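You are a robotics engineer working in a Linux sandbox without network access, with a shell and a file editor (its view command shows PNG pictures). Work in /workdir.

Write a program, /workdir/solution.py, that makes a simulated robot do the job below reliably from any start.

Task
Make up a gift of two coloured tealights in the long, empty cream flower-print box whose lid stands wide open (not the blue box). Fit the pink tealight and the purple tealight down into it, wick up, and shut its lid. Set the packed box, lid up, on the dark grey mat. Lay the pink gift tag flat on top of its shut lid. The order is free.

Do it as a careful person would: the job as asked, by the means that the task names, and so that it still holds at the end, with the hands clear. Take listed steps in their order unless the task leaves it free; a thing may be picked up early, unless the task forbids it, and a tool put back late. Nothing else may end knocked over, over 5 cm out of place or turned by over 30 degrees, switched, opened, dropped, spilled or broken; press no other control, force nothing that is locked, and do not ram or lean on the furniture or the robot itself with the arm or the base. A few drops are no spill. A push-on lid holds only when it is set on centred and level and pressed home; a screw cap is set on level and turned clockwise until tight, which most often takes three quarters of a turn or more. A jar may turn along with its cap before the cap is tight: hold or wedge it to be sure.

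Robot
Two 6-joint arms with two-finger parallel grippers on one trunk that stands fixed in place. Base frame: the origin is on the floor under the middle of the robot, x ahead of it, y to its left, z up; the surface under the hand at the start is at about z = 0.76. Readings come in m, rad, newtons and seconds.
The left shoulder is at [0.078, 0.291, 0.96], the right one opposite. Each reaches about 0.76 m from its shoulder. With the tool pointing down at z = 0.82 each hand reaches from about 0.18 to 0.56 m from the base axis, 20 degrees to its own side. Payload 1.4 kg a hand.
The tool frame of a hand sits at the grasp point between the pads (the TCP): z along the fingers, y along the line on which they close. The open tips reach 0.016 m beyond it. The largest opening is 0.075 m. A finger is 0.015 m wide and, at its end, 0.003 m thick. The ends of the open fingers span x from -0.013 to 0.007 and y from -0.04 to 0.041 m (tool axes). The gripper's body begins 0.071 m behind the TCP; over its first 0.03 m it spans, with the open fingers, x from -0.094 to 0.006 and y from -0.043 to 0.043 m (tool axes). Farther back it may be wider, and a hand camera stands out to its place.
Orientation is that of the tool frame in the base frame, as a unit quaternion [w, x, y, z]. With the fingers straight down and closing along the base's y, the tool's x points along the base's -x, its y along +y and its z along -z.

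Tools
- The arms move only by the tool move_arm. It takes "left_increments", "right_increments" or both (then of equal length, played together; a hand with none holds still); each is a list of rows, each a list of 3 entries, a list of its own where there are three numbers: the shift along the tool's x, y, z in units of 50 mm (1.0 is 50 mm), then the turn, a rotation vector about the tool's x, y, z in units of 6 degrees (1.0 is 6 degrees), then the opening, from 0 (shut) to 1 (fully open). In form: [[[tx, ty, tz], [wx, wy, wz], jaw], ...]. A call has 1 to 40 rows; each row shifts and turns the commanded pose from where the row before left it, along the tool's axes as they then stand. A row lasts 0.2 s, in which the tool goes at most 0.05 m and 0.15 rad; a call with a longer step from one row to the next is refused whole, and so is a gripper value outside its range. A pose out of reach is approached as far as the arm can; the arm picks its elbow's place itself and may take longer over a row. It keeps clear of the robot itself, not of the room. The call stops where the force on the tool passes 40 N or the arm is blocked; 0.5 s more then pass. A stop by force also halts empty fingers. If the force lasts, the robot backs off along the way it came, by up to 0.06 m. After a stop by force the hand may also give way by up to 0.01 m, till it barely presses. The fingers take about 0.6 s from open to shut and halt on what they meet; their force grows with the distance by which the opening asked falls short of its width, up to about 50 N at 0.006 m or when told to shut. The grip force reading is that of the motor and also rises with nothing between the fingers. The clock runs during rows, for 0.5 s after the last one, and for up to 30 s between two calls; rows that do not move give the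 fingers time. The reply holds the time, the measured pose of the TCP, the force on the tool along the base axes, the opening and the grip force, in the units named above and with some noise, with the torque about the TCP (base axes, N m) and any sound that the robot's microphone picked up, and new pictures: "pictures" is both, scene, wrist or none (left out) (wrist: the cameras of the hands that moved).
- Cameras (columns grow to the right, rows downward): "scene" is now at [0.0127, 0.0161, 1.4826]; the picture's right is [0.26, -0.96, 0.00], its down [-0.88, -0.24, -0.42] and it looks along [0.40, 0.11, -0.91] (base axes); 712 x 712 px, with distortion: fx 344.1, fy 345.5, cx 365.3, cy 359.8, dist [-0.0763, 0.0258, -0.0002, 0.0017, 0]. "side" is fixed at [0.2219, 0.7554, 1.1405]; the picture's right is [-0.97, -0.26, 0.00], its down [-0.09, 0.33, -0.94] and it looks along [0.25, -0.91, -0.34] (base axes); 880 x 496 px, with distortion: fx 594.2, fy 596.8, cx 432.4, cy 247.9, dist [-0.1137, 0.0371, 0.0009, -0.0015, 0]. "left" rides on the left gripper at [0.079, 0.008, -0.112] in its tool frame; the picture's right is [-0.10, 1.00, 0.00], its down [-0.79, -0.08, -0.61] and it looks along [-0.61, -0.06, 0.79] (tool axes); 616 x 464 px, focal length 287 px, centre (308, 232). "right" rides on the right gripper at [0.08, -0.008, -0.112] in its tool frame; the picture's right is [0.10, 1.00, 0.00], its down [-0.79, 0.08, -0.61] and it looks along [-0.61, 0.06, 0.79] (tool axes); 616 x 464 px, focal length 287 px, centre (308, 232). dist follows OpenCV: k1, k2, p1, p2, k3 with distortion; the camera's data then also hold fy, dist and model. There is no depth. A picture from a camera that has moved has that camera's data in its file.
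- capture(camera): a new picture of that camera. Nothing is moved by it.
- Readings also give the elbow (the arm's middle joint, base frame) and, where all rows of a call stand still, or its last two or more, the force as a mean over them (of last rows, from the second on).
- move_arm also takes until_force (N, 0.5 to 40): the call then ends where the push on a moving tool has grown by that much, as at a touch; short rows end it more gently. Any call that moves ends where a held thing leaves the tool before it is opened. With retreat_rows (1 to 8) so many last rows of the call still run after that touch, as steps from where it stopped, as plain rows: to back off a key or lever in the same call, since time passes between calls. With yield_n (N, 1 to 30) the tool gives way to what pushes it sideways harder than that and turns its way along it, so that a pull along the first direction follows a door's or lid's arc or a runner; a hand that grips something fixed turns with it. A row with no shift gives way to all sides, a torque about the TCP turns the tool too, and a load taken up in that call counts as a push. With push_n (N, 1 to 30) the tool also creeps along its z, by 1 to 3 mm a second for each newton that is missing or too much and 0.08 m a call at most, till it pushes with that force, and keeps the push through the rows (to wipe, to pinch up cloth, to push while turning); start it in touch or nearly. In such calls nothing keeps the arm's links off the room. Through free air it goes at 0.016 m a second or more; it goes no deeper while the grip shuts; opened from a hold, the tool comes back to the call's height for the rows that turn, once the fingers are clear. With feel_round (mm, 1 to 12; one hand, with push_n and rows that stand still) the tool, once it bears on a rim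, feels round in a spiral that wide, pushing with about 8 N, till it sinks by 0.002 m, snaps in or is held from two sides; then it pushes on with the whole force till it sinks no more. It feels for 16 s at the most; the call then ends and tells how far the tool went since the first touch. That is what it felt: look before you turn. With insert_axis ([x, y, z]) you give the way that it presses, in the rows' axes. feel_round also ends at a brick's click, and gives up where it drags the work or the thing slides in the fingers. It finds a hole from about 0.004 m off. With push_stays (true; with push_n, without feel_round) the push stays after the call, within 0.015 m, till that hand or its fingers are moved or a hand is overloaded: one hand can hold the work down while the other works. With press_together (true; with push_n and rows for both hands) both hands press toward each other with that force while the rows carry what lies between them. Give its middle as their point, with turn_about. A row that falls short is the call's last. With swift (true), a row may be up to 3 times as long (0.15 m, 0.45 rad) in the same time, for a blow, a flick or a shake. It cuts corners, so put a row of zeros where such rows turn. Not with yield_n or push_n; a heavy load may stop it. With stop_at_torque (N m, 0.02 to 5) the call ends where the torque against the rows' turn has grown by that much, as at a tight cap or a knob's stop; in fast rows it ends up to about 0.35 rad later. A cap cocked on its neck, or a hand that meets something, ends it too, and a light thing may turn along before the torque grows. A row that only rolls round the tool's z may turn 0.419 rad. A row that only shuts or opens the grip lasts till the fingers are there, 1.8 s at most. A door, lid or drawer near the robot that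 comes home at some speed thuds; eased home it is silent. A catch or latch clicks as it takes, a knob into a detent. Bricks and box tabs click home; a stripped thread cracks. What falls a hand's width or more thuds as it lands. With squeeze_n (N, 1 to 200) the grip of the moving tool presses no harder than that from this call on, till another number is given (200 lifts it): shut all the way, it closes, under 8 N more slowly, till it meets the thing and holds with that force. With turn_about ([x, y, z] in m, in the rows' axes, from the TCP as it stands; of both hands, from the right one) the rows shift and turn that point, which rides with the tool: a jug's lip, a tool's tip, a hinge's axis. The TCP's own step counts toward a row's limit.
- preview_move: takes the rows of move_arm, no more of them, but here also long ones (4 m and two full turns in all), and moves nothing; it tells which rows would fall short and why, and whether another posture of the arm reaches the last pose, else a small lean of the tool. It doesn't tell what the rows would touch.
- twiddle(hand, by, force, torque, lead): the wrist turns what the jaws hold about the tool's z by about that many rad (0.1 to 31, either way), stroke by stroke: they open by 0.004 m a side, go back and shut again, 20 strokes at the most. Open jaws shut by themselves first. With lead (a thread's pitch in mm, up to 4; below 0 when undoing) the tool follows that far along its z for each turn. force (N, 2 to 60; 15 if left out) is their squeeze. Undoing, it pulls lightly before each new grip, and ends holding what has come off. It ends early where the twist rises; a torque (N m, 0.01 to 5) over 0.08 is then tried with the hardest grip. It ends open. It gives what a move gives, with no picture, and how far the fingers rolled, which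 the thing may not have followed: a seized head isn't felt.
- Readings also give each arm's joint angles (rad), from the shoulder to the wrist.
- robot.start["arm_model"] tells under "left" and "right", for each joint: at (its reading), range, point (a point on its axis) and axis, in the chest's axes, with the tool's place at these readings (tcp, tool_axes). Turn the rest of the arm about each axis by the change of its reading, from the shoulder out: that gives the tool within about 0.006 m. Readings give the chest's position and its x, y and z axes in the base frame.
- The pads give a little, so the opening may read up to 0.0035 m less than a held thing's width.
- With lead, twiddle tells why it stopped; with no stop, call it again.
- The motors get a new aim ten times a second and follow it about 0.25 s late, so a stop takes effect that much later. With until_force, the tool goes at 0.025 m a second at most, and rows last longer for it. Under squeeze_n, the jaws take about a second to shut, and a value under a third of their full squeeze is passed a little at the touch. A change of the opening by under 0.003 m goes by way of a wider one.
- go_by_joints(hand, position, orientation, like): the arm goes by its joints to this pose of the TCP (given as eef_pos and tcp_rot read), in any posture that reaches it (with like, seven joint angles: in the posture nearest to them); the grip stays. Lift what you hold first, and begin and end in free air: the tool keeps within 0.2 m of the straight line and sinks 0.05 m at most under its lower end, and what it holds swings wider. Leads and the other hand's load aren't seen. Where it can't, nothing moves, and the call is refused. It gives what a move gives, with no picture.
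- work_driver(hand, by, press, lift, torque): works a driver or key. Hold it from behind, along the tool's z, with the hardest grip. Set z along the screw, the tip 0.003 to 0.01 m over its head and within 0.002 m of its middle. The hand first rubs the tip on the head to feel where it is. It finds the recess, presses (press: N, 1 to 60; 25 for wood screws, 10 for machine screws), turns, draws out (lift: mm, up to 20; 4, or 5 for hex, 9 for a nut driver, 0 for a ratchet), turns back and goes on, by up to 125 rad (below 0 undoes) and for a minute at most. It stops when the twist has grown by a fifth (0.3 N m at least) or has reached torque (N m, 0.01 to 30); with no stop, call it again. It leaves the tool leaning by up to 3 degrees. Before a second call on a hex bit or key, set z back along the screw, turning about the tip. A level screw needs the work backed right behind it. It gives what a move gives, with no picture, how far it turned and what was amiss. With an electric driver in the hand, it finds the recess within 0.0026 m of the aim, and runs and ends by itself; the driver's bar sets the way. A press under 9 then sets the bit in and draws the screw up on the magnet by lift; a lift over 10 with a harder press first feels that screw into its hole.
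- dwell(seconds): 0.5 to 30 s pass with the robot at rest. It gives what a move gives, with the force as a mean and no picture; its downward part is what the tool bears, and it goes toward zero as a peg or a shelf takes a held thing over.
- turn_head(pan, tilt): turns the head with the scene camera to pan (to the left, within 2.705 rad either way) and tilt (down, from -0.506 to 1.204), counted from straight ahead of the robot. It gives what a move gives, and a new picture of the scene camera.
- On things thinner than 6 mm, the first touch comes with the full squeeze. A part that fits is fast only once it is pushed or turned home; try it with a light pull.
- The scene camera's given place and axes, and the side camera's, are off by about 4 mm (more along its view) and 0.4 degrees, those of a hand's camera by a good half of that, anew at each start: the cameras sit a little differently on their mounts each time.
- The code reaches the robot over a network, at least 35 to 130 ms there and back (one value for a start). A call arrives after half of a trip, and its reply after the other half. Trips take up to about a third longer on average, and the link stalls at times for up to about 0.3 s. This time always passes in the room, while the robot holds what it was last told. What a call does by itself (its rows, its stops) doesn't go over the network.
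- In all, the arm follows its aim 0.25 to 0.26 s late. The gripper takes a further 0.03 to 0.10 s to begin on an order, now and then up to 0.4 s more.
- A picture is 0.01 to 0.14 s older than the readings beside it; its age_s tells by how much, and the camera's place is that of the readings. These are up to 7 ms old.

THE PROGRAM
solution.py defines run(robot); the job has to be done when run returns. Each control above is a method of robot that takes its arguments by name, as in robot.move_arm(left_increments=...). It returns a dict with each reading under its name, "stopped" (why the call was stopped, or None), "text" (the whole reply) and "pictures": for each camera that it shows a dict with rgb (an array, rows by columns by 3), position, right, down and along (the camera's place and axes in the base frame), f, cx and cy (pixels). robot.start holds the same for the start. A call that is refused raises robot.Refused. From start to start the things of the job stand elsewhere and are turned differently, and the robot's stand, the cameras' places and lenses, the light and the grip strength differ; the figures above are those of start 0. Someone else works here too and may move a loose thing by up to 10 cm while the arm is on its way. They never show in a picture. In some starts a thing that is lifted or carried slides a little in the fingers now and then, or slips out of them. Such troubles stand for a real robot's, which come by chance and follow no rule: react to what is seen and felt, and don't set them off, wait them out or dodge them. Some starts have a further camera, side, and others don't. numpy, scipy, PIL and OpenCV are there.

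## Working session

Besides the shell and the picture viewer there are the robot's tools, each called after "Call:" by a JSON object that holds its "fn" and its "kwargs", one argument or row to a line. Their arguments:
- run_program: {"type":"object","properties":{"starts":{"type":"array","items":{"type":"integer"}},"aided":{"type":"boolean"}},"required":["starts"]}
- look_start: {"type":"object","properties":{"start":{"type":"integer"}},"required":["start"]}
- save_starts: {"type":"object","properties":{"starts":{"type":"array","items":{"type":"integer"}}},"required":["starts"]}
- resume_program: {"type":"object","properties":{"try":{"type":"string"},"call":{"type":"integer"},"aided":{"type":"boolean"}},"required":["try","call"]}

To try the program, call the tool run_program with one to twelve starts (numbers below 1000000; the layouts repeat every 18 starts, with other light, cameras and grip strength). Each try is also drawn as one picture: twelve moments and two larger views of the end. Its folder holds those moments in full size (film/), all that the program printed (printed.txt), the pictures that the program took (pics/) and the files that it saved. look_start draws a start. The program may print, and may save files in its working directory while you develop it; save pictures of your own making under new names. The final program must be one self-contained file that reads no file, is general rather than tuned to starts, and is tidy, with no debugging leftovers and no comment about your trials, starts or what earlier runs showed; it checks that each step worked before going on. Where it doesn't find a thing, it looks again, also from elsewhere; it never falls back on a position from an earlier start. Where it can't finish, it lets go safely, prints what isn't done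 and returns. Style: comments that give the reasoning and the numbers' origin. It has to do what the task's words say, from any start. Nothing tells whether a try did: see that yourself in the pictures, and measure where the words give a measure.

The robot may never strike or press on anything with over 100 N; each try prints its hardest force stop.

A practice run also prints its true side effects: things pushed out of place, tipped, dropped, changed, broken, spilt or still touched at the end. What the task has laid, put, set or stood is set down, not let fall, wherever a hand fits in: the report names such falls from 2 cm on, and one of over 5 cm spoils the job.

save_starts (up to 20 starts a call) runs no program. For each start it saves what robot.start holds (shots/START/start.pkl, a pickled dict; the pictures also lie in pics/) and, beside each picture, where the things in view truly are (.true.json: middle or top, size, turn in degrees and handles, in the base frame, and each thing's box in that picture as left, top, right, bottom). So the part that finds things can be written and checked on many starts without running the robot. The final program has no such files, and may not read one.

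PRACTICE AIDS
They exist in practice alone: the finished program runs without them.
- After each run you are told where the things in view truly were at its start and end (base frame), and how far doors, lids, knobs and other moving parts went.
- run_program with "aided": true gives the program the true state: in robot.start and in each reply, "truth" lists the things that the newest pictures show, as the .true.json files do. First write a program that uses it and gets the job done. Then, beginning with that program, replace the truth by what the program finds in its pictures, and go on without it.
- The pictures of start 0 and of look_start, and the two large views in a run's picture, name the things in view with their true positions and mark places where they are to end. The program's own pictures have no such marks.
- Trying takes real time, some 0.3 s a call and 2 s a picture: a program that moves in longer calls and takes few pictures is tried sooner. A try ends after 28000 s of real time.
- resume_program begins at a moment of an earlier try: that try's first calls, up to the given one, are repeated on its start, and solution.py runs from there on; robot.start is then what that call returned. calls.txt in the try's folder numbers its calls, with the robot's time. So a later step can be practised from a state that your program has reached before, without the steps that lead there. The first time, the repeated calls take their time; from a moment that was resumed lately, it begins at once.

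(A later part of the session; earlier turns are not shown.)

Call:
{"fn": "run_program", "kwargs": {
  "starts": [521,522,524,526,528,532],
  "aided": true
}}

```text
start 521: the program ran to its end; ended at 809 s after 279 calls; force stops 0; side effects: none; picture: runs/069_start521/film.png
truly, at the start (base frame, m): tealight middle [0.497, -0.159, 0.772], turned -180.0 degrees; flowered gift box top [0.535, -0.045, 0.766], turned 99.0 degrees; tealight middle [0.582, 0.187, 0.767], turned -4.0 degrees; flowered gift box lid middle [0.505, -0.05, 0.805], turned to 120.2 degrees (shut 0.0, open 135.0); flowered gift box middle [0.535, -0.045, 0.774], turned 99.0 degrees; piercing mat top [0.327, -0.085, 0.769], turned -18.0 degrees; chipboard tag middle [0.356, -0.209, 0.761], turned 38.0 degrees; piercing mat middle [0.327, -0.085, 0.764], turned -14.0 degrees; bone folder middle [0.579, -0.207, 0.768], turned -148.0 degrees; ball stylus middle [0.609, -0.232, 0.77], turned -164.0 degrees; grid pad middle [0.62, -0.098, 0.762], turned -90.0 degrees; paper piercer middle [0.632, -0.066, 0.77], turned -64.0 degrees; tape runner middle [0.685, -0.278, 0.773], turned 6.0 degrees; finished gift middle [0.696, -0.142, 0.782], turned -132.0 degrees; peach paper sheet middle [0.545, -0.5, 0.76], its own corners [[0.467, -0.398, 0.761], [0.475, -0.608, 0.76], [0.622, -0.602, 0.76], [0.615, -0.393, 0.76]], 100% lying open; ribbon middle [0.6, 0.037, 0.771], its own corners [[0.57, 0.052, 0.776], [0.57, 0.052, 0.767], [0.581, 0.007, 0.767], [0.58, 0.007, 0.776]], 13% lying open
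truly, at the end (base frame, m): tealight middle [0.345, -0.061, 0.777], turned 100.0 degrees; flowered gift box top [0.322, -0.085, 0.77], turned -136.0 degrees; tealight middle [0.299, -0.108, 0.777], turned -82.0 degrees; flowered gift box lid middle [0.321, -0.083, 0.788], turned to -0.0 degrees (shut 0.0, open 135.0); flowered gift box middle [0.322, -0.085, 0.778], turned -136.0 degrees; piercing mat top [0.331, -0.084, 0.769], turned -18.0 degrees; chipboard tag middle [0.324, -0.084, 0.79], turned 44.0 degrees; score board middle [0.55, 0.504, 0.767], turned -90.0 degrees
truly, parts that move: flowered gift box lid turns from 0 (shut) to 135 (open) degrees: 120.2 at the start, -0 to 135 on the way, -0 at the end
Looking afresh: the box is not where it was
Looking afresh: the box is not where it was
Looking afresh: the box is not where it was
Looking afresh: the mat is not where it was
Looking afresh: the box is not where it was
The gift is made up.

start 522: the program ran to its end; ended at 485 s after 172 calls; force stops 0; side effects: none; picture: runs/069_start522/film.png
truly, at the start (base frame, m): tealight middle [0.5, -0.063, 0.772], turned -110.0 degrees; flowered gift box top [0.485, 0.055, 0.766], turned 99.0 degrees; tealight middle [0.516, 0.274, 0.767], turned -159.0 degrees; flowered gift box lid middle [0.455, 0.05, 0.805], turned to 120.2 degrees (shut 0.0, open 135.0); flowered gift box middle [0.485, 0.055, 0.774], turned 99.0 degrees; piercing mat top [0.312, 0.18, 0.769], turned 148.0 degrees; chipboard tag middle [0.333, -0.18, 0.761], turned 6.0 degrees; piercing mat middle [0.312, 0.18, 0.764], turned 152.0 degrees; peach paper sheet middle [0.495, -0.4, 0.76], its own corners [[0.417, -0.298, 0.761], [0.425, -0.508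, 0.76], [0.573, -0.502, 0.76], [0.565, -0.292, 0.76]], 100% lying open; powdered tag middle [0.455, -0.625, 0.761], turned -85.0 degrees; ribbon middle [0.55, 0.137, 0.771], its own corners [[0.52, 0.152, 0.776], [0.52, 0.152, 0.767], [0.531, 0.107, 0.767], [0.53, 0.107, 0.776]], 13% lying open; peach ribbon spool middle [0.552, 0.137, 0.771], turned -90.0 degrees; chipboard tag middle [0.465, 0.4, 0.761], turned -82.0 degrees; rubber stamp middle [0.63, -0.44, 0.773], turned -80.0 degrees; glue stick middle [0.64, -0.53, 0.808], turned -90.0 degrees; paper piercer middle [0.582, 0.034, 0.77], turned -64.0 degrees
truly, at the end (base frame, m): tealight middle [0.335, 0.193, 0.777], turned -47.0 degrees; flowered gift box top [0.306, 0.193, 0.77], turned 1.0 degrees; tealight middle [0.256, 0.192, 0.777], turned -33.0 degrees; flowered gift box lid middle [0.306, 0.19, 0.788], turned to -0.0 degrees (shut 0.0, open 135.0); flowered gift box middle [0.306, 0.193, 0.778], turned 1.0 degrees; piercing mat top [0.31, 0.183, 0.769], turned 147.0 degrees; chipboard tag middle [0.308, 0.194, 0.79], turned 1.0 degrees; powdered tag middle [0.455, -0.625, 0.761], turned -85.0 degrees; score board middle [0.5, 0.604, 0.767], turned -90.0 degrees; chipboard tag middle [0.465, 0.4, 0.761], turned -82.0 degrees; peach paper sheet middle [0.495, -0.4, 0.76], its own corners [[0.417, -0.298, 0.761], [0.425, -0.508, 0.76], [0.573, -0.502, 0.76], [0.565, -0.292, 0.76]], 100% lying open
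truly, parts that move: flowered gift box lid turns from 0 (shut) to 135 (open) degrees: 120.2 at the start, -0 to 135 on the way, -0 at the end; green gift box lid turns from 0 (shut) to 135 (open) degrees: -0 at the start, -0 to -0 on the way, -0 at the end
Looking afresh: the purple is not between the fingers
Looking afresh: the purple is not between the fingers
The gift is made up.

start 524: the program ran to its end; ended at 724 s after 241 calls; force stops 0; side effects: none; picture: runs/069_start524/film.png
truly, at the start (base frame, m): tealight middle [0.531, -0.074, 0.772], turned 103.0 degrees; flowered gift box top [0.535, 0.055, 0.766], turned 99.0 degrees; tealight middle [0.477, 0.305, 0.767], turned 62.0 degrees; flowered gift box lid middle [0.505, 0.05, 0.805], turned to 120.2 degrees (shut 0.0, open 135.0); flowered gift box middle [0.535, 0.055, 0.774], turned 99.0 degrees; piercing mat top [0.269, 0.147, 0.769], turned 17.0 degrees; chipboard tag middle [0.258, -0.053, 0.761], turned -119.0 degrees; piercing mat middle [0.269, 0.147, 0.764], turned 21.0 degrees; peach paper sheet middle [0.545, -0.4, 0.76], its own corners [[0.467, -0.298, 0.761], [0.475, -0.508, 0.76], [0.623, -0.502, 0.76], [0.615, -0.293, 0.76]], 100% lying open; chipboard tag middle [0.515, 0.4, 0.761], turned -82.0 degrees; ribbon middle [0.6, 0.137, 0.771], its own corners [[0.57, 0.152, 0.776], [0.57, 0.152, 0.767], [0.581, 0.107, 0.767], [0.58, 0.107, 0.776]], 13% lying open; peach ribbon spool middle [0.602, 0.137, 0.771], turned -90.0 degrees; powdered tag middle [0.505, -0.625, 0.761], turned -85.0 degrees; chipboard tag middle [0.59, 0.41, 0.761], turned -96.0 degrees; paper piercer middle [0.632, 0.034, 0.77], turned -64.0 degrees; grid pad middle [0.62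, 0.002, 0.762], turned -90.0 degrees
truly, at the end (base frame, m): tealight middle [0.248, 0.168, 0.777], turned 71.0 degrees; flowered gift box top [0.269, 0.145, 0.77], turned -46.0 degrees; tealight middle [0.293, 0.12, 0.777], turned 90.0 degrees; flowered gift box lid middle [0.267, 0.143, 0.788], turned to -0.0 degrees (shut 0.0, open 135.0); flowered gift box middle [0.269, 0.145, 0.778], turned -46.0 degrees; piercing mat top [0.269, 0.147, 0.769], turned 17.0 degrees; chipboard tag middle [0.267, 0.146, 0.79], turned 135.0 degrees; powdered tag middle [0.505, -0.625, 0.761], turned -85.0 degrees
truly, parts that move: flowered gift box lid turns from 0 (shut) to 135 (open) degrees: 120.2 at the start, -0 to 135 on the way, -0 at the end; green gift box lid turns from 0 (shut) to 135 (open) degrees: -0 at the start, -0 to -0 on the way, -0 at the end
Looking afresh: the pink is not where it was
Looking afresh: the purple is not where it was
Looking afresh: the purple is not where it was
The gift is made up.

start 526: the program ran to its end; ended at 509 s after 186 calls; force stops 0; side effects: none; picture: runs/069_start526/film.png
truly, at the start (base frame, m): tealight middle [0.469, -0.071, 0.772], turned -54.0 degrees; tealight middle [0.549, 0.249, 0.767], turned -168.0 degrees; flowered gift box lid middle [0.455, 0.05, 0.805], turned to 120.2 degrees (shut 0.0, open 135.0); flowered gift box middle [0.485, 0.055, 0.774], turned 99.0 degrees; piercing mat top [0.31, 0.044, 0.769], turned 77.0 degrees; chipboard tag middle [0.246, -0.11, 0.761], turned 150.0 degrees; piercing mat middle [0.31, 0.044, 0.764], turned 80.0 degrees; bone folder middle [0.529, -0.106, 0.768], turned -148.0 degrees; ball stylus middle [0.559, -0.132, 0.77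], turned -164.0 degrees; grid pad middle [0.57, 0.002, 0.762], turned -90.0 degrees; ribbon middle [0.55, 0.137, 0.771], its own corners [[0.52, 0.152, 0.776], [0.52, 0.152, 0.767], [0.531, 0.107, 0.767], [0.53, 0.107, 0.776]], 13% lying open; peach ribbon spool middle [0.552, 0.137, 0.771], turned -90.0 degrees; paper piercer middle [0.582, 0.034, 0.77], turned -64.0 degrees; tape runner middle [0.635, -0.178, 0.773], turned 6.0 degrees; chipboard tag middle [0.465, 0.4, 0.761], turned -82.0 degrees; peach paper sheet middle [0.495, -0.4, 0.76], its own corners [[0.417, -0.298, 0.761], [0.425, -0.508, 0.76], [0.573, -0.502, 0.76], [0.565, -0.292, 0.76]], 100% lying open
truly, at the end (base frame, m): tealight middle [0.328, 0.023, 0.777], turned 137.0 degrees; flowered gift box top [0.308, 0.045, 0.77], turned -46.0 degrees; tealight middle [0.269, 0.086, 0.777], turned -138.0 degrees; flowered gift box lid middle [0.306, 0.043, 0.788], turned to -0.0 degrees (shut 0.0, open 135.0); flowered gift box middle [0.308, 0.045, 0.778], turned -46.0 degrees; piercing mat top [0.31, 0.044, 0.769], turned 77.0 degrees; chipboard tag middle [0.307, 0.043, 0.79], turned 134.0 degrees; powdered tag middle [0.455, -0.625, 0.761], turned -85.0 degrees; score board middle [0.5, 0.604, 0.767], turned -90.0 degrees; chipboard tag middle [0.465, 0.4, 0.761], turned -82.0 degrees; peach paper sheet middle [0.495, -0.4, 0.76], its own corners [[0.417, -0.298, 0.761], [0.425, -0.508, 0.76], [0.573, -0.502, 0.76], [0.565, -0.292, 0.76]], 100% lying open
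truly, parts that move: flowered gift box lid turns from 0 (shut) to 135 (open) degrees: 120.2 at the start, -0 to 131.2 on the way, -0 at the end
Looking afresh: the purple is not between the fingers
The gift is made up.

start 528: the program ran to its end; ended at 1071 s after 327 calls; force stops 0; side effects: none; picture: runs/069_start528/film.png
truly, at the start (base frame, m): tealight middle [0.536, -0.114, 0.772], turned 169.0 degrees; flowered gift box top [0.535, 0.005, 0.766], turned 99.0 degrees; tealight middle [0.485, 0.218, 0.767], turned 173.0 degrees; flowered gift box lid middle [0.505, 0.0, 0.805], turned to 120.2 degrees (shut 0.0, open 135.0); flowered gift box middle [0.535, 0.005, 0.774], turned 99.0 degrees; piercing mat top [0.29, 0.095, 0.769], turned -166.0 degrees; chipboard tag middle [0.308, -0.238, 0.761], turned 10.0 degrees; piercing mat middle [0.29, 0.095, 0.764], turned -162.0 degrees; chipboard tag middle [0.515, 0.35, 0.761], turned -82.0 degrees; ribbon middle [0.6, 0.087, 0.771], its own corners [[0.57, 0.102, 0.776], [0.57, 0.102, 0.767], [0.581, 0.057, 0.767], [0.58, 0.057, 0.776]], 13% lying open; peach ribbon spool middle [0.602, 0.087, 0.771], turned -90.0 degrees; peach paper sheet middle [0.545, -0.45, 0.76], its own corners [[0.467, -0.348, 0.761], [0.475, -0.558, 0.76], [0.623, -0.552, 0.76], [0.615, -0.343, 0.76]], 100% lying open; chipboard tag middle [0.59, 0.36, 0.761], turned -96.0 degrees; bead pot lid middle [0.71, 0.207, 0.784], turned -90.0 degrees; paper piercer middle [0.632, -0.016, 0.77], turned -64.0 degrees; grid pad middle [0.62, -0.048, 0.762], turned -90.0 degrees
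truly, at the end (base frame, m): tealight middle [0.3, 0.06, 0.777], turned 159.0 degrees; flowered gift box top [0.278, 0.083, 0.77], turned -47.0 degrees; tealight middle [0.247, 0.116, 0.777], turned -126.0 degrees; flowered gift box lid middle [0.276, 0.081, 0.788], turned to -0.0 degrees (shut 0.0, open 135.0); flowered gift box middle [0.278, 0.083, 0.778], turned -47.0 degrees; piercing mat top [0.288, 0.093, 0.769], turned -166.0 degrees; chipboard tag middle [0.278, 0.083, 0.79], turned -48.0 degrees; powdered tag middle [0.505, -0.675, 0.761], turned -85.0 degrees; score board middle [0.55, 0.554, 0.767], turned -90.0 degrees
truly, parts that move: flowered gift box lid turns from 0 (shut) to 135 (open) degrees: 120.2 at the start, -0 to 135 on the way, -0 at the end; green gift box lid turns from 0 (shut) to 135 (open) degrees: -0 at the start, -0 to -0 on the way, -0 at the end; top desk pedestal drawer slides from 0 (shut) to 455 (open) mm: 0 at the start, 0 to 0 on the way, 0 at the end
Looking afresh: the pink is not where it was
Looking afresh: the pink is not where it was
Looking afresh: the left arm stopped: it fell short
Looking afresh: the left arm stopped: it fell short
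Looking afresh: the left arm stopped: it fell short
Looking afresh: the right arm stopped: it fell short
The gift is made up.

start 532: the program ran to its end; ended at 542 s after 194 calls; force stops 0; side effects: none; picture: runs/069_start532/film.png
truly, at the start (base frame, m): tealight middle [0.505, -0.08, 0.772], turned -81.0 degrees; flowered gift box top [0.535, 0.055, 0.766], turned 99.0 degrees; tealight middle [0.628, 0.331, 0.767], turned 129.0 degrees; flowered gift box lid middle [0.505, 0.05, 0.805], turned to 120.2 degrees (shut 0.0, open 135.0); flowered gift box middle [0.535, 0.055, 0.774], turned 99.0 degrees; piercing mat top [0.312, 0.04, 0.769], turned 88.0 degrees; chipboard tag middle [0.413, -0.183, 0.761], turned -10.0 degrees; piercing mat middle [0.312, 0.04, 0.764], turned 92.0 degrees; peach paper sheet middle [0.545, -0.4, 0.76], its own corners [[0.467, -0.298, 0.761], [0.475, -0.508, 0.76], [0.623, -0.502, 0.76], [0.615, -0.293, 0.76]], 100% lying open; ribbon middle [0.6, 0.137, 0.771], its own corners [[0.57, 0.152, 0.776], [0.57, 0.152, 0.767], [0.581, 0.107, 0.767], [0.58, 0.107, 0.776]], 13% lying open; peach ribbon spool middle [0.602, 0.137, 0.771], turned -90.0 degrees; chipboard tag middle [0.515, 0.4, 0.761], turned -82.0 degrees; grid pad middle [0.62, 0.002, 0.762], turned -90.0 degrees; paper piercer middle [0.632, 0.034, 0.77], turned -64.0 degrees; bone folder middle [0.579, -0.107, 0.768], turned -148.0 degrees; chipboard tag middle [0.59, 0.41, 0.761], turned -96.0 degrees
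truly, at the end (base frame, m): tealight middle [0.289, 0.06, 0.777], turned -83.0 degrees; flowered gift box top [0.308, 0.036, 0.77], turned -50.0 degrees; tealight middle [0.332, 0.008, 0.777], turned 155.0 degrees; flowered gift box lid middle [0.306, 0.034, 0.788], turned to -0.0 degrees (shut 0.0, open 135.0); flowered gift box middle [0.308, 0.036, 0.778], turned -50.0 degrees; piercing mat top [0.312, 0.04, 0.769], turned 88.0 degrees; chipboard tag middle [0.31, 0.035, 0.79], turned -50.0 degrees; powdered tag middle [0.505, -0.625, 0.761], turned -85.0 degrees; chipboard tag middle [0.515, 0.4, 0.761], turned -82.0 degrees; score board middle [0.55, 0.604, 0.767], turned -90.0 degrees
truly, parts that move: flowered gift box lid turns from 0 (shut) to 135 (open) degrees: 120.2 at the start, -0 to 134.4 on the way, -0 at the end; punch lever turns from 0 (shut) to 20 (open) degrees: -0 at the start, -0 to -0 on the way, -0 at the end
Looking afresh: the left arm stopped: it fell short
Looking afresh: the right arm stopped: stopped in row 25 (right hand): the held thing left the tool; the commanded pose is now the measured one
The gift is made up.
```

```bash
cd /workdir && ls && cat build.sh && wc -l src/*.py && ls runs | tail -20
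```

```text
__pycache__
build.sh
dev
mk.sh
pics
runs
shots
solution.py
src
src_old
start0
summ.py
v
#!/bin/sh
cd /workdir; cat src/a_geometry.py src/b_vision.py src/c_motion.py src/d_job.py > solution.py
[ "$1" = final ] || cat dev/tail.py >> solution.py
python3 -m py_compile solution.py && wc -l solution.py
  193 src/a_geometry.py
  623 src/b_vision.py
  305 src/c_motion.py
  664 src/d_job.py
 1785 total
066_start522
066_start524
066_start526
066_start528
066_start531
066_start532
066_start534
067_start521
067_start522
067_start524
067_start526
067_start528
067_start534
068_start522
069_start521
069_start522
069_start524
069_start526
069_start528
069_start532
```

```bash
cd /workdir && cat src/d_job.py
```

```text
# ---------------------------------------------------------------------------------------------
# The job
# ---------------------------------------------------------------------------------------------

HEAD_POSES = ((0, 1.05), (0.45, 1.05), (-0.45, 1.05), (0, 1.2), (0, 0.85))      # pan, tilt
# A search's score for the right thing and for its best rival on the desk lie either side of these.
LEAST_SCORE = {"mat": 0.57, "box": 0.68, "tag": 0.82, "pink": 0.72, "purple": 0.76}
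MOST_SURPRISE = 25      # chi-squared; six degrees of freedom pass it once in three thousand
CARRY_HEIGHT = 0.032    # over the flat things on the desk, and low enough for a slip to do no harm
EMPTY_HEIGHT = 0.08     # over the open lid
LEANING = math.asin((BOX[2] - WALL) / (2 * LIGHT_RADIUS))       # a tealight between floor and rim
OPEN_ANGLES = (110, 122, 134)       # degrees at which an open lid may stay once it has swung


def is_good(fit):
    """A thing in its place shows three quarters of its edges or more; one elsewhere, up to a half."""
    return fit.support >= 0.65 and fit.surprise < MOST_SURPRISE


def best_fit(world, view, name):
    """In a hand's picture edges are sought close by, and also as far off as the belief allows.

    That is at least 20 pixels, some 10 mm. The box's parallel edges are easily confused, so there
    the next best matches are tried too, until one leaves no doubt.
    """
    if view.q is None:
        schedules = [(3, 2, 2, 1.5)] + [(12, 5, 3, 2, 1.5)] * (name == "mat")
        return best_of(world.fit(view, name, reaches) for reaches in schedules)
    far = 20 if name == "fingers" else int(np.clip(3.5 * world.blur(view, name), 20, 90))
    fits = [world.fit(view, name, (6, 4, 3, 2.5))]
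    for rank in range(5 if name == "box" else 1):
        fits.append(world.fit(view, name, (far, 9, 5, 3, 2.5), rank))
        if is_good(best_of(fits)) and best_of(fits).support > 0.85:
            break
    return best_of(fits)


def bold(fit):
    """With more freedom, wrong edges are met more easily; such a fit has to be clearly better."""
    return fit._replace(support=fit.support - 0.15)


def best_of(fits):
    return max(fits, key=lambda fit: (is_good(fit), fit.support))


class Job:
    def __init__(self, robot):
        self.robot = robot
        self.arms = {side: Arm(robot, side) for side in SIDES}
        self.world = World()
        self.calibrated = False
        self.missing = THINGS   # what the last survey did not find
        self.packed = {}        # the tealights seen to sit in the box: their poses in its frame
        self.grip = None        # by which the held thing was taken
        self.origin = None      # the tool's pose there, and the height of the thing's foot
        self.tried = []         # the hands and grips that have failed since the last good carry
        self.bench = None       # where the open box was set down to be packed
        self.overview = None    # the last picture of the whole desk

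    # ----- moving

    def tool(self, side):
        return self.world.tool(side, self.arms[side].q)

    def held(self, side):
        return next((name for name, holder in self.world.holder.items() if holder == side), None)

    def line(self, side, *tools, step, pressing=False):
        """Take the tool straight through these true poses, by step a row."""
        tools = [self.tool(side), *tools]
        path = [self.world.readings(side, tool)[0]
                for a, b in zip(tools, tools[1:]) for tool in between(a, b, step)]
        try:
            self.arms[side].follow(np.clip(path, JOINT_LOW + 0.02, JOINT_HIGH - 0.02), pressing)
        finally:        # also where it is cut short: what has slipped lies under the hand
            self.world.note_posture(side, self.arms[side].q)

    def travel(self, side, goal):
        """Swing the joints evenly to the goal; rise over what is in the way and swerve round the chest."""
        world, name, start = self.world, self.held(side), self.tool(side)
        points, floor, step = hand_points(self.arms[side].jaw * FULL_OPENING), EMPTY_HEIGHT, 0.04
        if name:
            points = np.vstack([hand_points(self.arms[side].opening),
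                                apply(world.hold(name), thing_points(name, world.lid))])
            floor, step = CARRY_HEIGHT, 0.02
        first, last = self.arms[side].q, world.readings(side, goal)[0]
        tools, detours = [], []
        for t in np.linspace(0, 1, 2 + int(np.abs(last - first).max() / (2 * step))):
            tool = world.tool(side, first + (last - first) * t)
            tool[2, 3] = start[2, 3] + (goal[2, 3] - start[2, 3]) * t
            detour = Z * max(0, TABLE + floor - apply(tool, points)[:, 2].min())
            for _ in range(40):     # 12 mm is the arm's error in motion; body_gap has its own on top
                there = shifted(tool, detour)
                cramped = (plate_gap(apply(there, points)) < 0.012
                           or body_gap(side, world.readings(side, there)[0]) < 0.03)
                if not cramped and world.gap(apply(there, points)) > 0.012:
                    break
                detour = detour + (X if cramped else Z) * 0.005
            tools.append(tool)
            detours.append(detour)
        # A detour also holds for its neighbours, so that the line between two poses cuts no corner.
        tools = [shifted(tool, np.max(detours[max(0, k - 1):k + 2], axis=0)) for k, tool in enumerate(tools)]
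        self.line(side, *tools, goal, step=step)

    def park(self, side):
        """Out to its side and 0.2 m over the desk, an arm hides nothing and is clear of the other."""
        swing = SIDES[side] * 70 * DEG
        tool = hand_pose(apply(pose(shoulder(side), Z * swing), X * 0.27), swing, 0)
        if np.linalg.norm(self.tool(side)[:3, 3] - tool[:3, 3]) > 0.03:
            self.travel(side, tool)

    def use(self, side):
        for other in SIDES:
            if other != side:
                self.park(other)

    # ----- seeing

    def hand_view(self, side):
        """A still row lets the arm come to rest, since the picture is older than the readings."""
        arm = self.arms[side]
        reply = arm.send([[[0, 0, 0], [0, 0, 0], arm.jaw]], pictures="wrist")
        self.world.note_posture(side, arm.q)
        self.world.let_lid_swing()
        return View(side, reply["pictures"][side], arm.q, arm.opening)

    def believe(self, fit):
        """Take a thing's edges into the belief if they are where the belief allows."""
        if is_good(fit):
            self.world = fit.world
        return is_good(fit)

    def refit(self, view, name):
        return self.believe(best_fit(self.world, view, name))

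    def lid_fits(self, view, angles):
        """The box fitted with its lid starting from each of these angles, in degrees."""
        for angle in angles:
            world = self.world.fork()
            world.set_lid(angle * DEG)
            yield best_fit(world, view, "box")

    def sightings(self, view, name, centre, reach, least, heading=None):
        """Fits at the places that a search proposes, each as if the thing had been put there anew."""
        camera = self.world.camera(view)
        foot = self.world.thing(name)[2, 3] if name in self.world.anchor else TABLE + PAD / 2
        for score, place in search(view, camera, name, centre, reach, foot, self.world.lid, heading):
            if score > least:
                # The search took the height for granted, so slide along the ray to the right one.
                rise = self.world.resting(name, place)[2, 3] - foot
                place[:3, 3] += (place[:3, 3] - camera[:3, 3]) * rise / (foot - camera[2, 3])
                yield best_fit(self.world.supposing(name, place), view, name)

    def locate(self, view, name):
        """Seek a thing where it was, within the 10 cm by which someone may have moved it, and anywhere."""
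        # Other round things come near the wax's score where it is overexposed, or seen aslant by a hand.
        least = LEAST_SCORE[name] + 0.18 * (name in LIGHTS and (view.burnt or view.q is not None))
        if name in self.world.anchor:
            place, stay = self.world.thing(name), best_fit(self.world, view, name)
            # A place that was seen yields only to a clearly better one; a mere guess has to be clear itself.
            fits = [bold(stay) if self.world.is_guessed(name) else stay._replace(support=stay.support + 0.15)]
            if stay.support < 0.85 or not is_good(stay):
                # Mat and box may hide each other by half, and close by they have no rivals.
                share = 0.55 if name in ("mat", "box") else 1
                fits += self.sightings(view, name, place[:2, 3], 0.13, share * least, yaw_of(place))
                fits += [best_fit(self.world.supposing(name, place), view, name)] * (name == "mat")
            if self.believe(best_of(fits)):
                return True
        return any(map(self.believe, self.sightings(view, name, (0.42, 0), 0.62, least)))

    def loosen(self, name, shift, foot=None):
        """Allow for what a touch may have done to a thing, which still lies level on its support."""
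        place = self.world.thing(name)
        place = pose((*place[:2, 3], place[2, 3] if foot is None else foot), Z * yaw_of(place))
        self.world.put(name, place, [shift, shift, 0.0007, 0.005, 0.005, shift / 0.08, 0.1])

    def suppose(self, name, shift=(0, 0, 0)):
        """Take a thing to have come to rest somewhere about here, until a picture tells more."""
        self.world = self.world.supposing(name, shifted(self.world.thing(name), shift))

    def see_held(self, view, name):
        """Between flat pads a thing can slide and pivot, but not move along their line."""
        hold, side = self.world.hold(name), self.world.holder[name]
        closing, fits = np.abs(hold[1, :3]), []
        for slid in (1, 4):
            shift = slid * np.array([0.0015, 0.0015, 0.0025]) * (1 - closing) + 0.0005
            self.world.put(name, hold, [*shift, *(0.02 + slid * 0.06 * closing), 0.1], holder=side)
            fit = best_fit(self.world, view, name)
            fits.append(bold(fit) if slid > 1 and name == "box" else fit)
            if not is_good(fit) and name == "box" and self.lid_open():
                fits += map(bold, self.lid_fits(view, OPEN_ANGLES))
            fit = best_of(fits)
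            if self.believe(fit) or fit.seen < 10:      # wholly hidden, it is taken to sit as before
                return True
        if name != "box" or fit.support <= 0.5:
            return False
        self.world = fit.world      # in its own shade, the box shows little more than half of its edges
        return True

    def see_others(self, view, skip):
        """Things seen by the way refine the arm's errors; a wrong match would spoil them, so be strict."""
        for name in THINGS:
            if name != skip and self.world.holder.get(name, "") is None and self.world.blur(view, name) < 8:
                fit = best_fit(self.world, view, name)
                if fit.seen >= 25 and fit.support > 0.8 and fit.surprise < 15:
                    self.world = fit.world

    def see_wanted(self, view, name, roughly):
        """A small shift is simply followed; a lid may have swung, and a fallen thing may lie aslant."""
        before = self.world.thing(name)
        fits = [best_fit(self.world, view, name)]
        if not is_good(fits[-1]):
            self.loosen(name, 0.005)
            fits.append(best_fit(self.world, view, name))
        if not is_good(fits[-1]) and name == "box" and self.lid_open():
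            fits += map(bold, self.lid_fits(view, OPEN_ANGLES))
        if not is_good(fits[-1]) and name not in ("mat", "box"):
            self.world.put(name, before, (0.005, 0.005, 0.005, 0.2, 0.2, 0.1, 0))
            fits.append(best_fit(self.world, view, name))
        fit = best_of(fits)
        found = self.believe(fit) or (roughly and (fit.support > 0.5 or fit.seen < 20))
        return found and distance(before, self.world.thing(name)) < 0.015

    def look(self, side, wanted=None, roughly=False):
        """Update all that the hand's camera shows. The wanted thing must be there, and not have moved.

        Where its rough place will do, it is enough that the picture does not speak against it.
        """
        view, name = self.hand_view(side), self.held(side)
        if name and not self.see_held(view, name):
            raise Setback(f"the {name} is not seen in the hand")
        self.see_others(view, skip=wanted)
        if wanted and not self.see_wanted(view, wanted, roughly):
            raise Setback(f"the {wanted} is not where it was")
        return view

    def desk_views(self):
        """Pictures of the desk: from the head turned several ways, then from each hand."""
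        for pan, tilt in HEAD_POSES:
            view = View("scene", self.robot.turn_head(pan=pan, tilt=tilt)["pictures"]["scene"])
            if (pan, tilt) == HEAD_POSES[0]:
                self.overview = view
            yield view
        for side, sign in SIDES.items():
            for swing, (out, lean) in itertools.product((25, -15, -50), ((0.3, 0), (0.42, 25))):
                tip = apply(pose(shoulder(side), Z * sign * swing * DEG), (out, 0, 0.03))
                self.travel(side, hand_pose(tip, sign * swing * DEG, lean * DEG))
                yield self.hand_view(side)
            self.park(side)

    def survey(self):
        """With both arms out of the way, find everything but what is in the box: that takes a closer look."""
        for side in SIDES:
            self.park(side)
        self.missing = [name for name in THINGS if not (name in self.packed or self.is_over_box(name))]
        for view in self.desk_views():
            for _ in range(2):      # a thing that is found explains what it hides of the others
                self.missing = [name for name in self.missing if not self.locate(view, name)]
            if not self.missing:
                return
        raise Setback("not found: " + ", ".join(self.missing))

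    def doubt(self):
        """Forget what was learnt of arms and cameras, and keep only roughly where the things are."""
        old, self.world, self.calibrated = self.world, World(self.world.lid), False
        for name in THINGS:
            if name in old.anchor:
                self.world = self.world.supposing(name, old.thing(name))

    def calibrate(self, side):
        """The open fingers show the camera's mount, and the level mat shows the joints' offsets.

        Three postures as unlike as can be tell the offsets apart. Until then the hand may be
        0.03 m off, so it keeps well over the desk.
        """
        self.use(side)
        self.arms[side].jaw = 1.0
        for name in ("mat", "tag"):
            options = viewpoints(self.world, side, self.world.thing(name)[:3, 3], 0.1)
            if options:
                break
        visited, views = [self.arms[side].q], []
< truncated lines 285-359 >
        self.line(side, self.world.tool(side, self.world.readings(side, clear, reserve=0.01)[0]), step=0.01)

    def levelled(self, side, tool):
        """The held thing there, but as level as the arm allows: a tilted tealight that slips may turn over."""
        hold = self.world.hold(self.held(side))
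        level = pose((tool @ hold)[:3, 3], Z * yaw_of(tool @ hold)) @ inverse(hold)
        ways = [level, *between(level, tool, 0.03)]
        return next((way for way in ways if strain(self.world, side, way) < 1), tool)

    def put(self, side, name, goals):
        """Aim the thing, not the hand: each look shows anew how it sits in the fingers."""
        goal = best_put(self.world, side, name, self.grip._replace(tool=inverse(self.world.hold(name))), goals)[1]
        if goal is None:
            raise Setback(f"the {name} cannot be put down as it is held")
        fine = name in LIGHTS and goal.parent == "box"      # box and tag hide much of what they go on

        def at(shift):
            return shifted(place_of(self.world, goal)[0], shift) @ inverse(self.world.hold(name))

        over = at(place_of(self.world, goal)[1])
        if fine:
            self.travel(side, self.levelled(side, over))
        self.travel(side, over)
        self.look(side, goal.parent, roughly=not fine)
        near = Z * (NEAR_HEIGHT if name in LIGHTS else 0.01)    # a tealight's goal is 15 mm under the rim
        self.line(side, at(near + Z * 0.006), at(near), step=0.006)
        self.look(side, "box" if fine else None)
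        self.settle(side, at(near))
        self.line(side, at(-Z * (0 if fine else 0.001)), step=0.003, pressing=True)
        self.release(side, place_of(self.world, goal)[0][2, 3])
        if goal.parent:
            self.loosen(goal.parent, 0.002)

    def carry(self, name, goals):
        """Carry a thing to the best of the goals and tell by which hand; or to a stop on the way."""
        # One failure may be chance. After more, other grips and the other hand get their turn.
        takes = [(cost + sum(side == hand and 0.5 + np.allclose(tool, way) for hand, way in self.tried[1:]),
                  side, grip, tool) for cost, side, grip, tool in takes_for(self.world, name)]
        take = direct = best_carry(self.world, name, takes, goals)[1]
        if direct is None:
            take, goals = self.plan_stop(name, takes, goals)
        _, side, grip, tool = take
        self.tried.append((side, tool))
        self.take(side, name, grip, tool)
        self.put(side, name, goals)
        self.tried = []
        return side if direct else None

    def bare_places(self, name):
        """Forty places on the bare desk, near the middle, with room for the fingers round the thing."""
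        headings = [0] if name in LIGHTS else range(0, 360 if name == "box" else 180, 30)
        places = [pose((x, y, TABLE), Z * heading * DEG) for x in np.arange(0.24, 0.47, 0.04)
                  for y in np.arange(-0.28, 0.41, 0.04) for heading in headings]
        points = thing_points(name, self.world.lid)
        room = self.overview.room(self.world.camera(self.overview), np.array([apply(p, points) for p in places]))
        places = [place for place, least in zip(places, room.min(axis=1)) if least > 0.022]
        return sorted(places, key=lambda place: distance(place, pose((0.32, 0, 0))))[:40]

    def set_aside(self, name):
        self.carry(name, desk_goals(name, self.bare_places(name)))

    def plan_stop(self, name, takes, goals):
        """The take and the goals for a stop from where a hand can bring the thing to its goals."""
        best = math.inf, None, None
        for place in self.bare_places(name):
            stops = desk_goals(name, [place])
            cost, take = best_carry(self.world, name, takes, stops)
            if cost < best[0]:
                future = self.world.fork()
                future.put(name, place, [0] * 7)
                cost += best_carry(future, name, takes_for(future, name), goals)[0]
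            if cost < best[0]:
                best = cost, take, stops
        if best[1] is None:
            raise Setback(f"no hand can bring the {name} to its place")
        return best[1:]

    def free_hands(self):
        """Set a held thing back where it was taken, open the jaws a little and rise."""
        for side, arm in self.arms.items():
            name = self.held(side)
            if name and self.is_held(side):
                tool, foot = self.origin
                self.travel(side, shifted(tool, Z * 0.03))
                self.line(side, shifted(tool, -Z * 0.001), step=0.004, pressing=True)
                self.release(side, foot)
            elif name:      # it has slipped out and lies somewhere below
                self.suppose(name)
            if arm.jaw == 0:
                arm.grip(arm.opening + 0.012)

    def is_held(self, side):
        arm = self.arms[side]
        arm.grip(0)
        return not arm.lost and abs(arm.opening - self.grip.width) < 0.004

    # ----- the steps

    def lid_open(self):
        return self.world.lid != 0

    def in_frame(self, parent, name):
        return inverse(self.world.thing(parent)) @ self.world.thing(name)

    def box_is_set(self):
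        """Its middle is well inside the mat, whose half width is 0.05 m, and it stands level."""
        box = self.in_frame("mat", "box")
        return math.hypot(*box[:2, 3]) < 0.03 and tilt_of(box) < 4 * DEG

    def tag_is_laid(self):
        """Its middle is over the inner half of the lid, at the lid's height, and it lies flat."""
        tag = self.in_frame("box", "tag")
        return (abs(tag[0, 3]) < 0.04 and abs(tag[1, 3]) < 0.01 and abs(tag[2, 3] - HINGE[2]) < 0.006
                and tilt_of(tag) < 6 * DEG)

    def set_box(self):
        """On the mat; but where that is too near the chest for the work, the open box goes to the desk."""
        lights = [name for name in LIGHTS if name not in self.packed]
        goals = box_goals(self.world, mat_goals(self.world.thing("mat")), lights + ["tag"])
        if not goals and self.lid_open():
            goals = box_goals(self.world, desk_goals("box", self.bare_places("box")), lights)
        if not goals and distance(self.world.thing("tag"), self.world.thing("mat")) < 0.12:
            self.set_aside("tag")       # it lies in the box's way
        elif not goals:
            raise Setback("there is no place for the box where the hands can work")
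        elif self.carry("box", goals):
            self.bench = self.world.thing("box")

    def is_over_box(self, name):
        return (name in LIGHTS and name in self.world.anchor and "box" in self.world.anchor
                and np.all(np.abs(self.in_frame("box", name)[:2, 3]) < np.array(BOX[:2]) / 2))

    def fit_in_box(self, view, name, turn):
        """A tealight on the box's floor, tipped by this turn, fitted where most of its wax shows.

        Lying flat, it has only the 1 mm of play between the walls.
        """
        world, tilt = self.world.fork(), np.linalg.norm(turn)
        middle = WALL + LIGHT_RADIUS * math.sin(tilt) + LIGHT_HEIGHT / 2 * math.cos(tilt)
        places = [world.thing("box") @ pose((x, 0, middle), turn) @ pose(-Z * LIGHT_HEIGHT / 2)
                  for x in np.arange(-0.062, 0.063, 0.002)]
        ring = sample_edges(outline(name, Z, 0), 0.01)[0] * (0.8, 0.8, 1)
        pixels = view.project(world.camera(view), np.array([apply(place, ring) for place in places]))
        wax = view.pick(view.likeness(name), pixels).mean(axis=1)
        play, slant = (0.003, 0.15) if tilt else (0.001, 0.02)
        world.put(name, places[int(np.median(np.flatnonzero(wax >= 0.9 * wax.max())))],
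                  (0.004, play, play, slant, slant, 0, 0))
        return best_fit(world, view, name)

    def inspect(self, *names):
        """Note which of these tealights sit flat on the box's floor, and how the others lean.

        Seen aslant over the front wall, one that leans shows out of line with the walls: fitted
        as flat, it meets under 0.8 of its rim, and only with the belief bent.
        """
        box, options = self.world.thing("box"), []
        for side in SIDES:
            for q, tool in viewpoints(self.world, side, box[:3, 3], 0.075):
                eye = apply(inverse(box) @ tool, HAND_BALLS[0, :3])
                # From too steep above, a disc that leans to the eye looks just like a flat one.
                steep = eye[2] > math.cos(28 * DEG) * np.linalg.norm(eye)
                cost = (np.linalg.norm(eye - (0, 0.12, 0.16)) + 0.15 * steep
                        + 0.02 * np.linalg.norm(q - self.arms[side].q))
                options.append((cost, side, tool))
        if not options:
            raise Setback("no hand can look into the box")
        _, side, tool = min(options, key=lambda option: option[0])
        self.use(side)
        self.arms[side].jaw = 1.0
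        self.travel(side, tool)
        for name in names:
            self.world.forget(name)
            self.packed.pop(name, None)
        view = self.look(side, "box")
        for name in names:
            flat = self.fit_in_box(view, name, (0, 0, 0))
            if flat.support - 0.02 * flat.surprise > 0.68:
                self.packed[name] = inverse(flat.world.thing("box")) @ flat.world.thing(name)
            else:
                fits = [self.fit_in_box(view, name, axis * LEANING) for axis in (X, -X, Y, -Y)]
                self.believe(max(fits, key=lambda fit: fit.support - 0.02 * fit.surprise))

    def pack(self, name):
        if self.is_over_box(name):      # it leans, or it has slipped into the box, perhaps well
            self.inspect(name)
            if name in self.world.anchor:
                self.set_aside(name)
            return
        landings = [LANDING, -LANDING]
        for other in self.packed.values():      # a tealight and a finger's room from the other one
            landings = [x for x in (other[0, 3] + 2 * LANDING, other[0, 3] - 2 * LANDING) if abs(x) < 0.05]
            landings = landings or [-math.copysign(0.05, other[0, 3])]
        if self.carry(name, light_goals(landings, (0, 0.002, 0.004))):
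            self.inspect(name, *self.packed)

    def shut_lid(self):
        """One fingertip swings the lid over and presses it home; the other passes before the box."""
        _, side, tool = best_lid_hand(self.world)
        if side is None:
            raise Setback("no hand reaches the lid")
        arm = self.arms[side]

        def at(shift):
            return self.world.thing("box") @ shifted(tool, shift)

        self.use(side)
        arm.jaw = 1.0
        self.travel(side, at(LID_PATH[0]))
        self.look(side, "box")
        self.settle(side, at(LID_PATH[0]))
        self.line(side, at(LID_PATH[1]), step=0.008)
        arm.heard = ""
        self.line(side, *map(at, LID_PATH[2:]), step=0.004, pressing=True)
        if "click" not in arm.heard:
            self.line(side, at(LID_PATH[-1] - Z * 0.004), step=0.002, pressing=True)
        self.line(side, at(LID_PATH[-1] + Z * 0.06), step=0.01)
        # A lid that has not caught may stand anywhere; the angle that fits the picture best tells.
        angles = [0] if "click" in arm.heard else range(0, 136, 15)
        self.loosen("box", 0.004)
        self.world = best_of(self.lid_fits(self.hand_view(side), angles)).world
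        self.loosen("box", 0.002)

    def draw_tag_out(self):
        """The fingertips press on it by 2 mm, some 3 N. It follows them for two thirds of the way."""
        side, tool, shift = best_draw(self.world)
        tool = inverse(self.world.thing("tag")) @ tool

        def at(offset):
            return shifted(self.world.thing("tag") @ tool, offset)

        self.use(side)
        self.arms[side].jaw = DRAW_OPENING / FULL_OPENING
        self.travel(side, at(shift + Z * LOOK_HEIGHT))
        self.look(side, "tag")
        self.line(side, at(Z * 0.012), step=0.01)
        self.line(side, at(-Z * 0.002), at(1.5 * shift - Z * 0.002), step=0.005, pressing=True)
        self.line(side, at(1.5 * shift + Z * 0.03), step=0.01)
        self.suppose("tag", shift)

    def lay_tag(self):
        """A tag that was moved or has slipped out may lie where no grip fits, or lean on the box.

        Leaning by over 15 degrees across its width, it slips under the lower fingertip.
        """
        tag, free = self.world.thing("tag"), takes_for(self.world, "tag")
        if tag[2, 3] > TABLE + MAT[2] - 0.002 and (not free or abs(tag[2, 1]) > math.sin(15 * DEG)):
            self.set_aside("box")
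            self.suppose("tag")
            self.survey()
            self.set_aside("tag")
        elif not free:
            self.draw_tag_out()
        elif side := self.carry("tag", tag_goals()):
            self.look(side, "tag")

    def to_do(self):
        """What is still to be done, in order: (words, step)."""
        missing = [name for name in THINGS
                   if name in self.missing or not (name in self.world.anchor or name in self.packed)]
        if missing:
            return [("finding the " + ", ".join(missing), self.survey)]
        at_hand = self.bench is not None and distance(self.bench, self.world.thing("box")) < 0.02
        steps = [("bringing the open box within reach", self.set_box, at_hand or not self.lid_open())]
        steps += [(f"packing the {name} tealight", lambda name=name: self.pack(name), name in self.packed)
                  for name in LIGHTS]
        steps += [("shutting the lid", self.shut_lid, not self.lid_open()),
                  ("setting the box on the mat", self.set_box, self.box_is_set()),
                  ("laying the tag on the lid", self.lay_tag, self.tag_is_laid())]
        return [(words, step) for words, step, done in steps if not done]


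def run(robot):
    job = Job(robot)
    setbacks = 0
    for _ in range(40):
        try:
            job.free_hands()
            if setbacks == 3:       # three in a row are no chance, so the belief is at fault
                job.doubt()
            job.survey()
            if not job.calibrated:
                for side in SIDES:
                    job.calibrate(side)
                job.calibrated = True
                job.survey()
            steps = job.to_do()
            if not steps:
                print("The gift is made up.")
                return
            steps[0][1]()
            setbacks = 0
        except Slip as slip:
            print("Looking afresh:", slip)
            job.tried, setbacks = [], 0
        except (Setback, robot.Refused) as setback:
            print("Looking afresh:", setback)
            setbacks += 1
            if setbacks == 6:
                break
    for step in (job.free_hands, lambda: job.park("left"), lambda: job.park("right")):
        try:
            step()
        except (Setback, robot.Refused) as setback:
            print("While letting go:", setback)
    print("Not done:", "; ".join(words for words, _ in job.to_do()))
```

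```bash
cd /workdir && sed -n 283,362p src/d_job.py
```

```text
                break
        visited, views = [self.arms[side].q], []
        while options and len(views) < 3:
            if len(visited) > len(views) + 3:
                raise Setback(f"the {name} is not where it was")
            q, tool = max(options, key=lambda option: min(np.linalg.norm(option[0] - q) for q in visited))
            visited.append(q)
            self.travel(side, tool)
            view = self.hand_view(side)
            if self.refit(view, name):
                self.see_others(view, skip=name)
                views.append(view)
        # The dark fingers show best where the mat is not behind them.
        for view in sorted(views, key=lambda view: -best_fit(self.world, view, "fingers").support)[:1]:
            self.refit(view, "fingers")

    # ----- handling

    def take(self, side, name, grip, tool):
        """Look twice on the way down, since the thing may be moved until the last moment."""
        arm = self.arms[side]

        def over(height):
            return shifted(self.world.thing(name) @ tool, Z * height)

        self.use(side)
        arm.jaw = grip.opening / FULL_OPENING
        self.travel(side, over(LOOK_HEIGHT))
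        self.look(side, name)
        self.line(side, over(NEAR_HEIGHT), step=0.01)
        self.look(side, name)
        self.settle(side, over(NEAR_HEIGHT))
        self.line(side, over(-grip.press), step=0.005, pressing=grip.press > 0)
        arm.grip(0, squeeze_n=grip.squeeze)
        if abs(arm.opening - grip.width) > 0.004:       # the pads give by up to 3.5 mm
            self.suppose(name)
            raise Setback(f"the {name} is not between the fingers")
        arm.lost = False
        self.grip, self.origin, lifted = grip, (self.tool(side), self.world.thing(name)[2, 3]), over(0.034)
        hold = inverse(self.tool(side)) @ self.world.thing(name) @ tool @ inverse(grip.tool)
        hold[1, 3] = inverse(grip.tool)[1, 3]           # the closing jaws have centred it
        self.world.put(name, hold, [0] * 7, holder=side)
        if self.is_over_box(name):
            lifted = shifted(self.rock(side, name), Z * 0.034)
        self.line(side, lifted, step=0.007)
        self.look(side, "box" if self.is_over_box(name) else None, roughly=True)

    def rock(self, side, name):
        """Free a tealight that leans in the box, which else comes up with it; tell the tool's pose.

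        Tipped by 23 degrees, its diagonal spans the box. Tipped on by 18 about its middle, it is
        2 mm narrower, and its low edge holds the box down meanwhile.
        """
        light = self.world.thing(name)
        middle, axis = pose(apply(light, Z * LIGHT_HEIGHT / 2)), np.cross(Z, light[:3, 2])
        turn = pose(turn=axis / max(np.linalg.norm(axis), 0.1) * 18 * DEG)
        tool = shifted(middle @ turn @ inverse(middle) @ self.tool(side), -Z * 0.002)
        self.line(side, tool, step=0.003, pressing=True)
        return tool

    def settle(self, side, tool):
        """Correct a small error while nothing touches; under 1.5 mm the friction makes it a lottery."""
        for _ in range(2):
            error = inverse(self.tool(side)) @ tool
            if np.linalg.norm(error[:3, 3]) > 0.0015 or np.linalg.norm(turn_of(error)) > 1 * DEG:
                self.line(side, tool, step=0.003)

    def release(self, side, foot):
        """Open a little and draw back: from a tealight along the tilted fingers, else straight up.

        Rising costs reach, so a stretched arm is also drawn in till it has 10 mm to spare.
        """
        name = self.held(side)
        self.loosen(name, 0.003, foot)
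        self.arms[side].grip(self.grip.release)
        tool = self.tool(side)
        clear = shifted(tool, (-tool[:3, 2] if name in LIGHTS else Z) * 0.05)
        self.line(side, self.world.tool(side, self.world.readings(side, clear, reserve=0.01)[0]), step=0.01)

    def levelled(self, side, tool):
```

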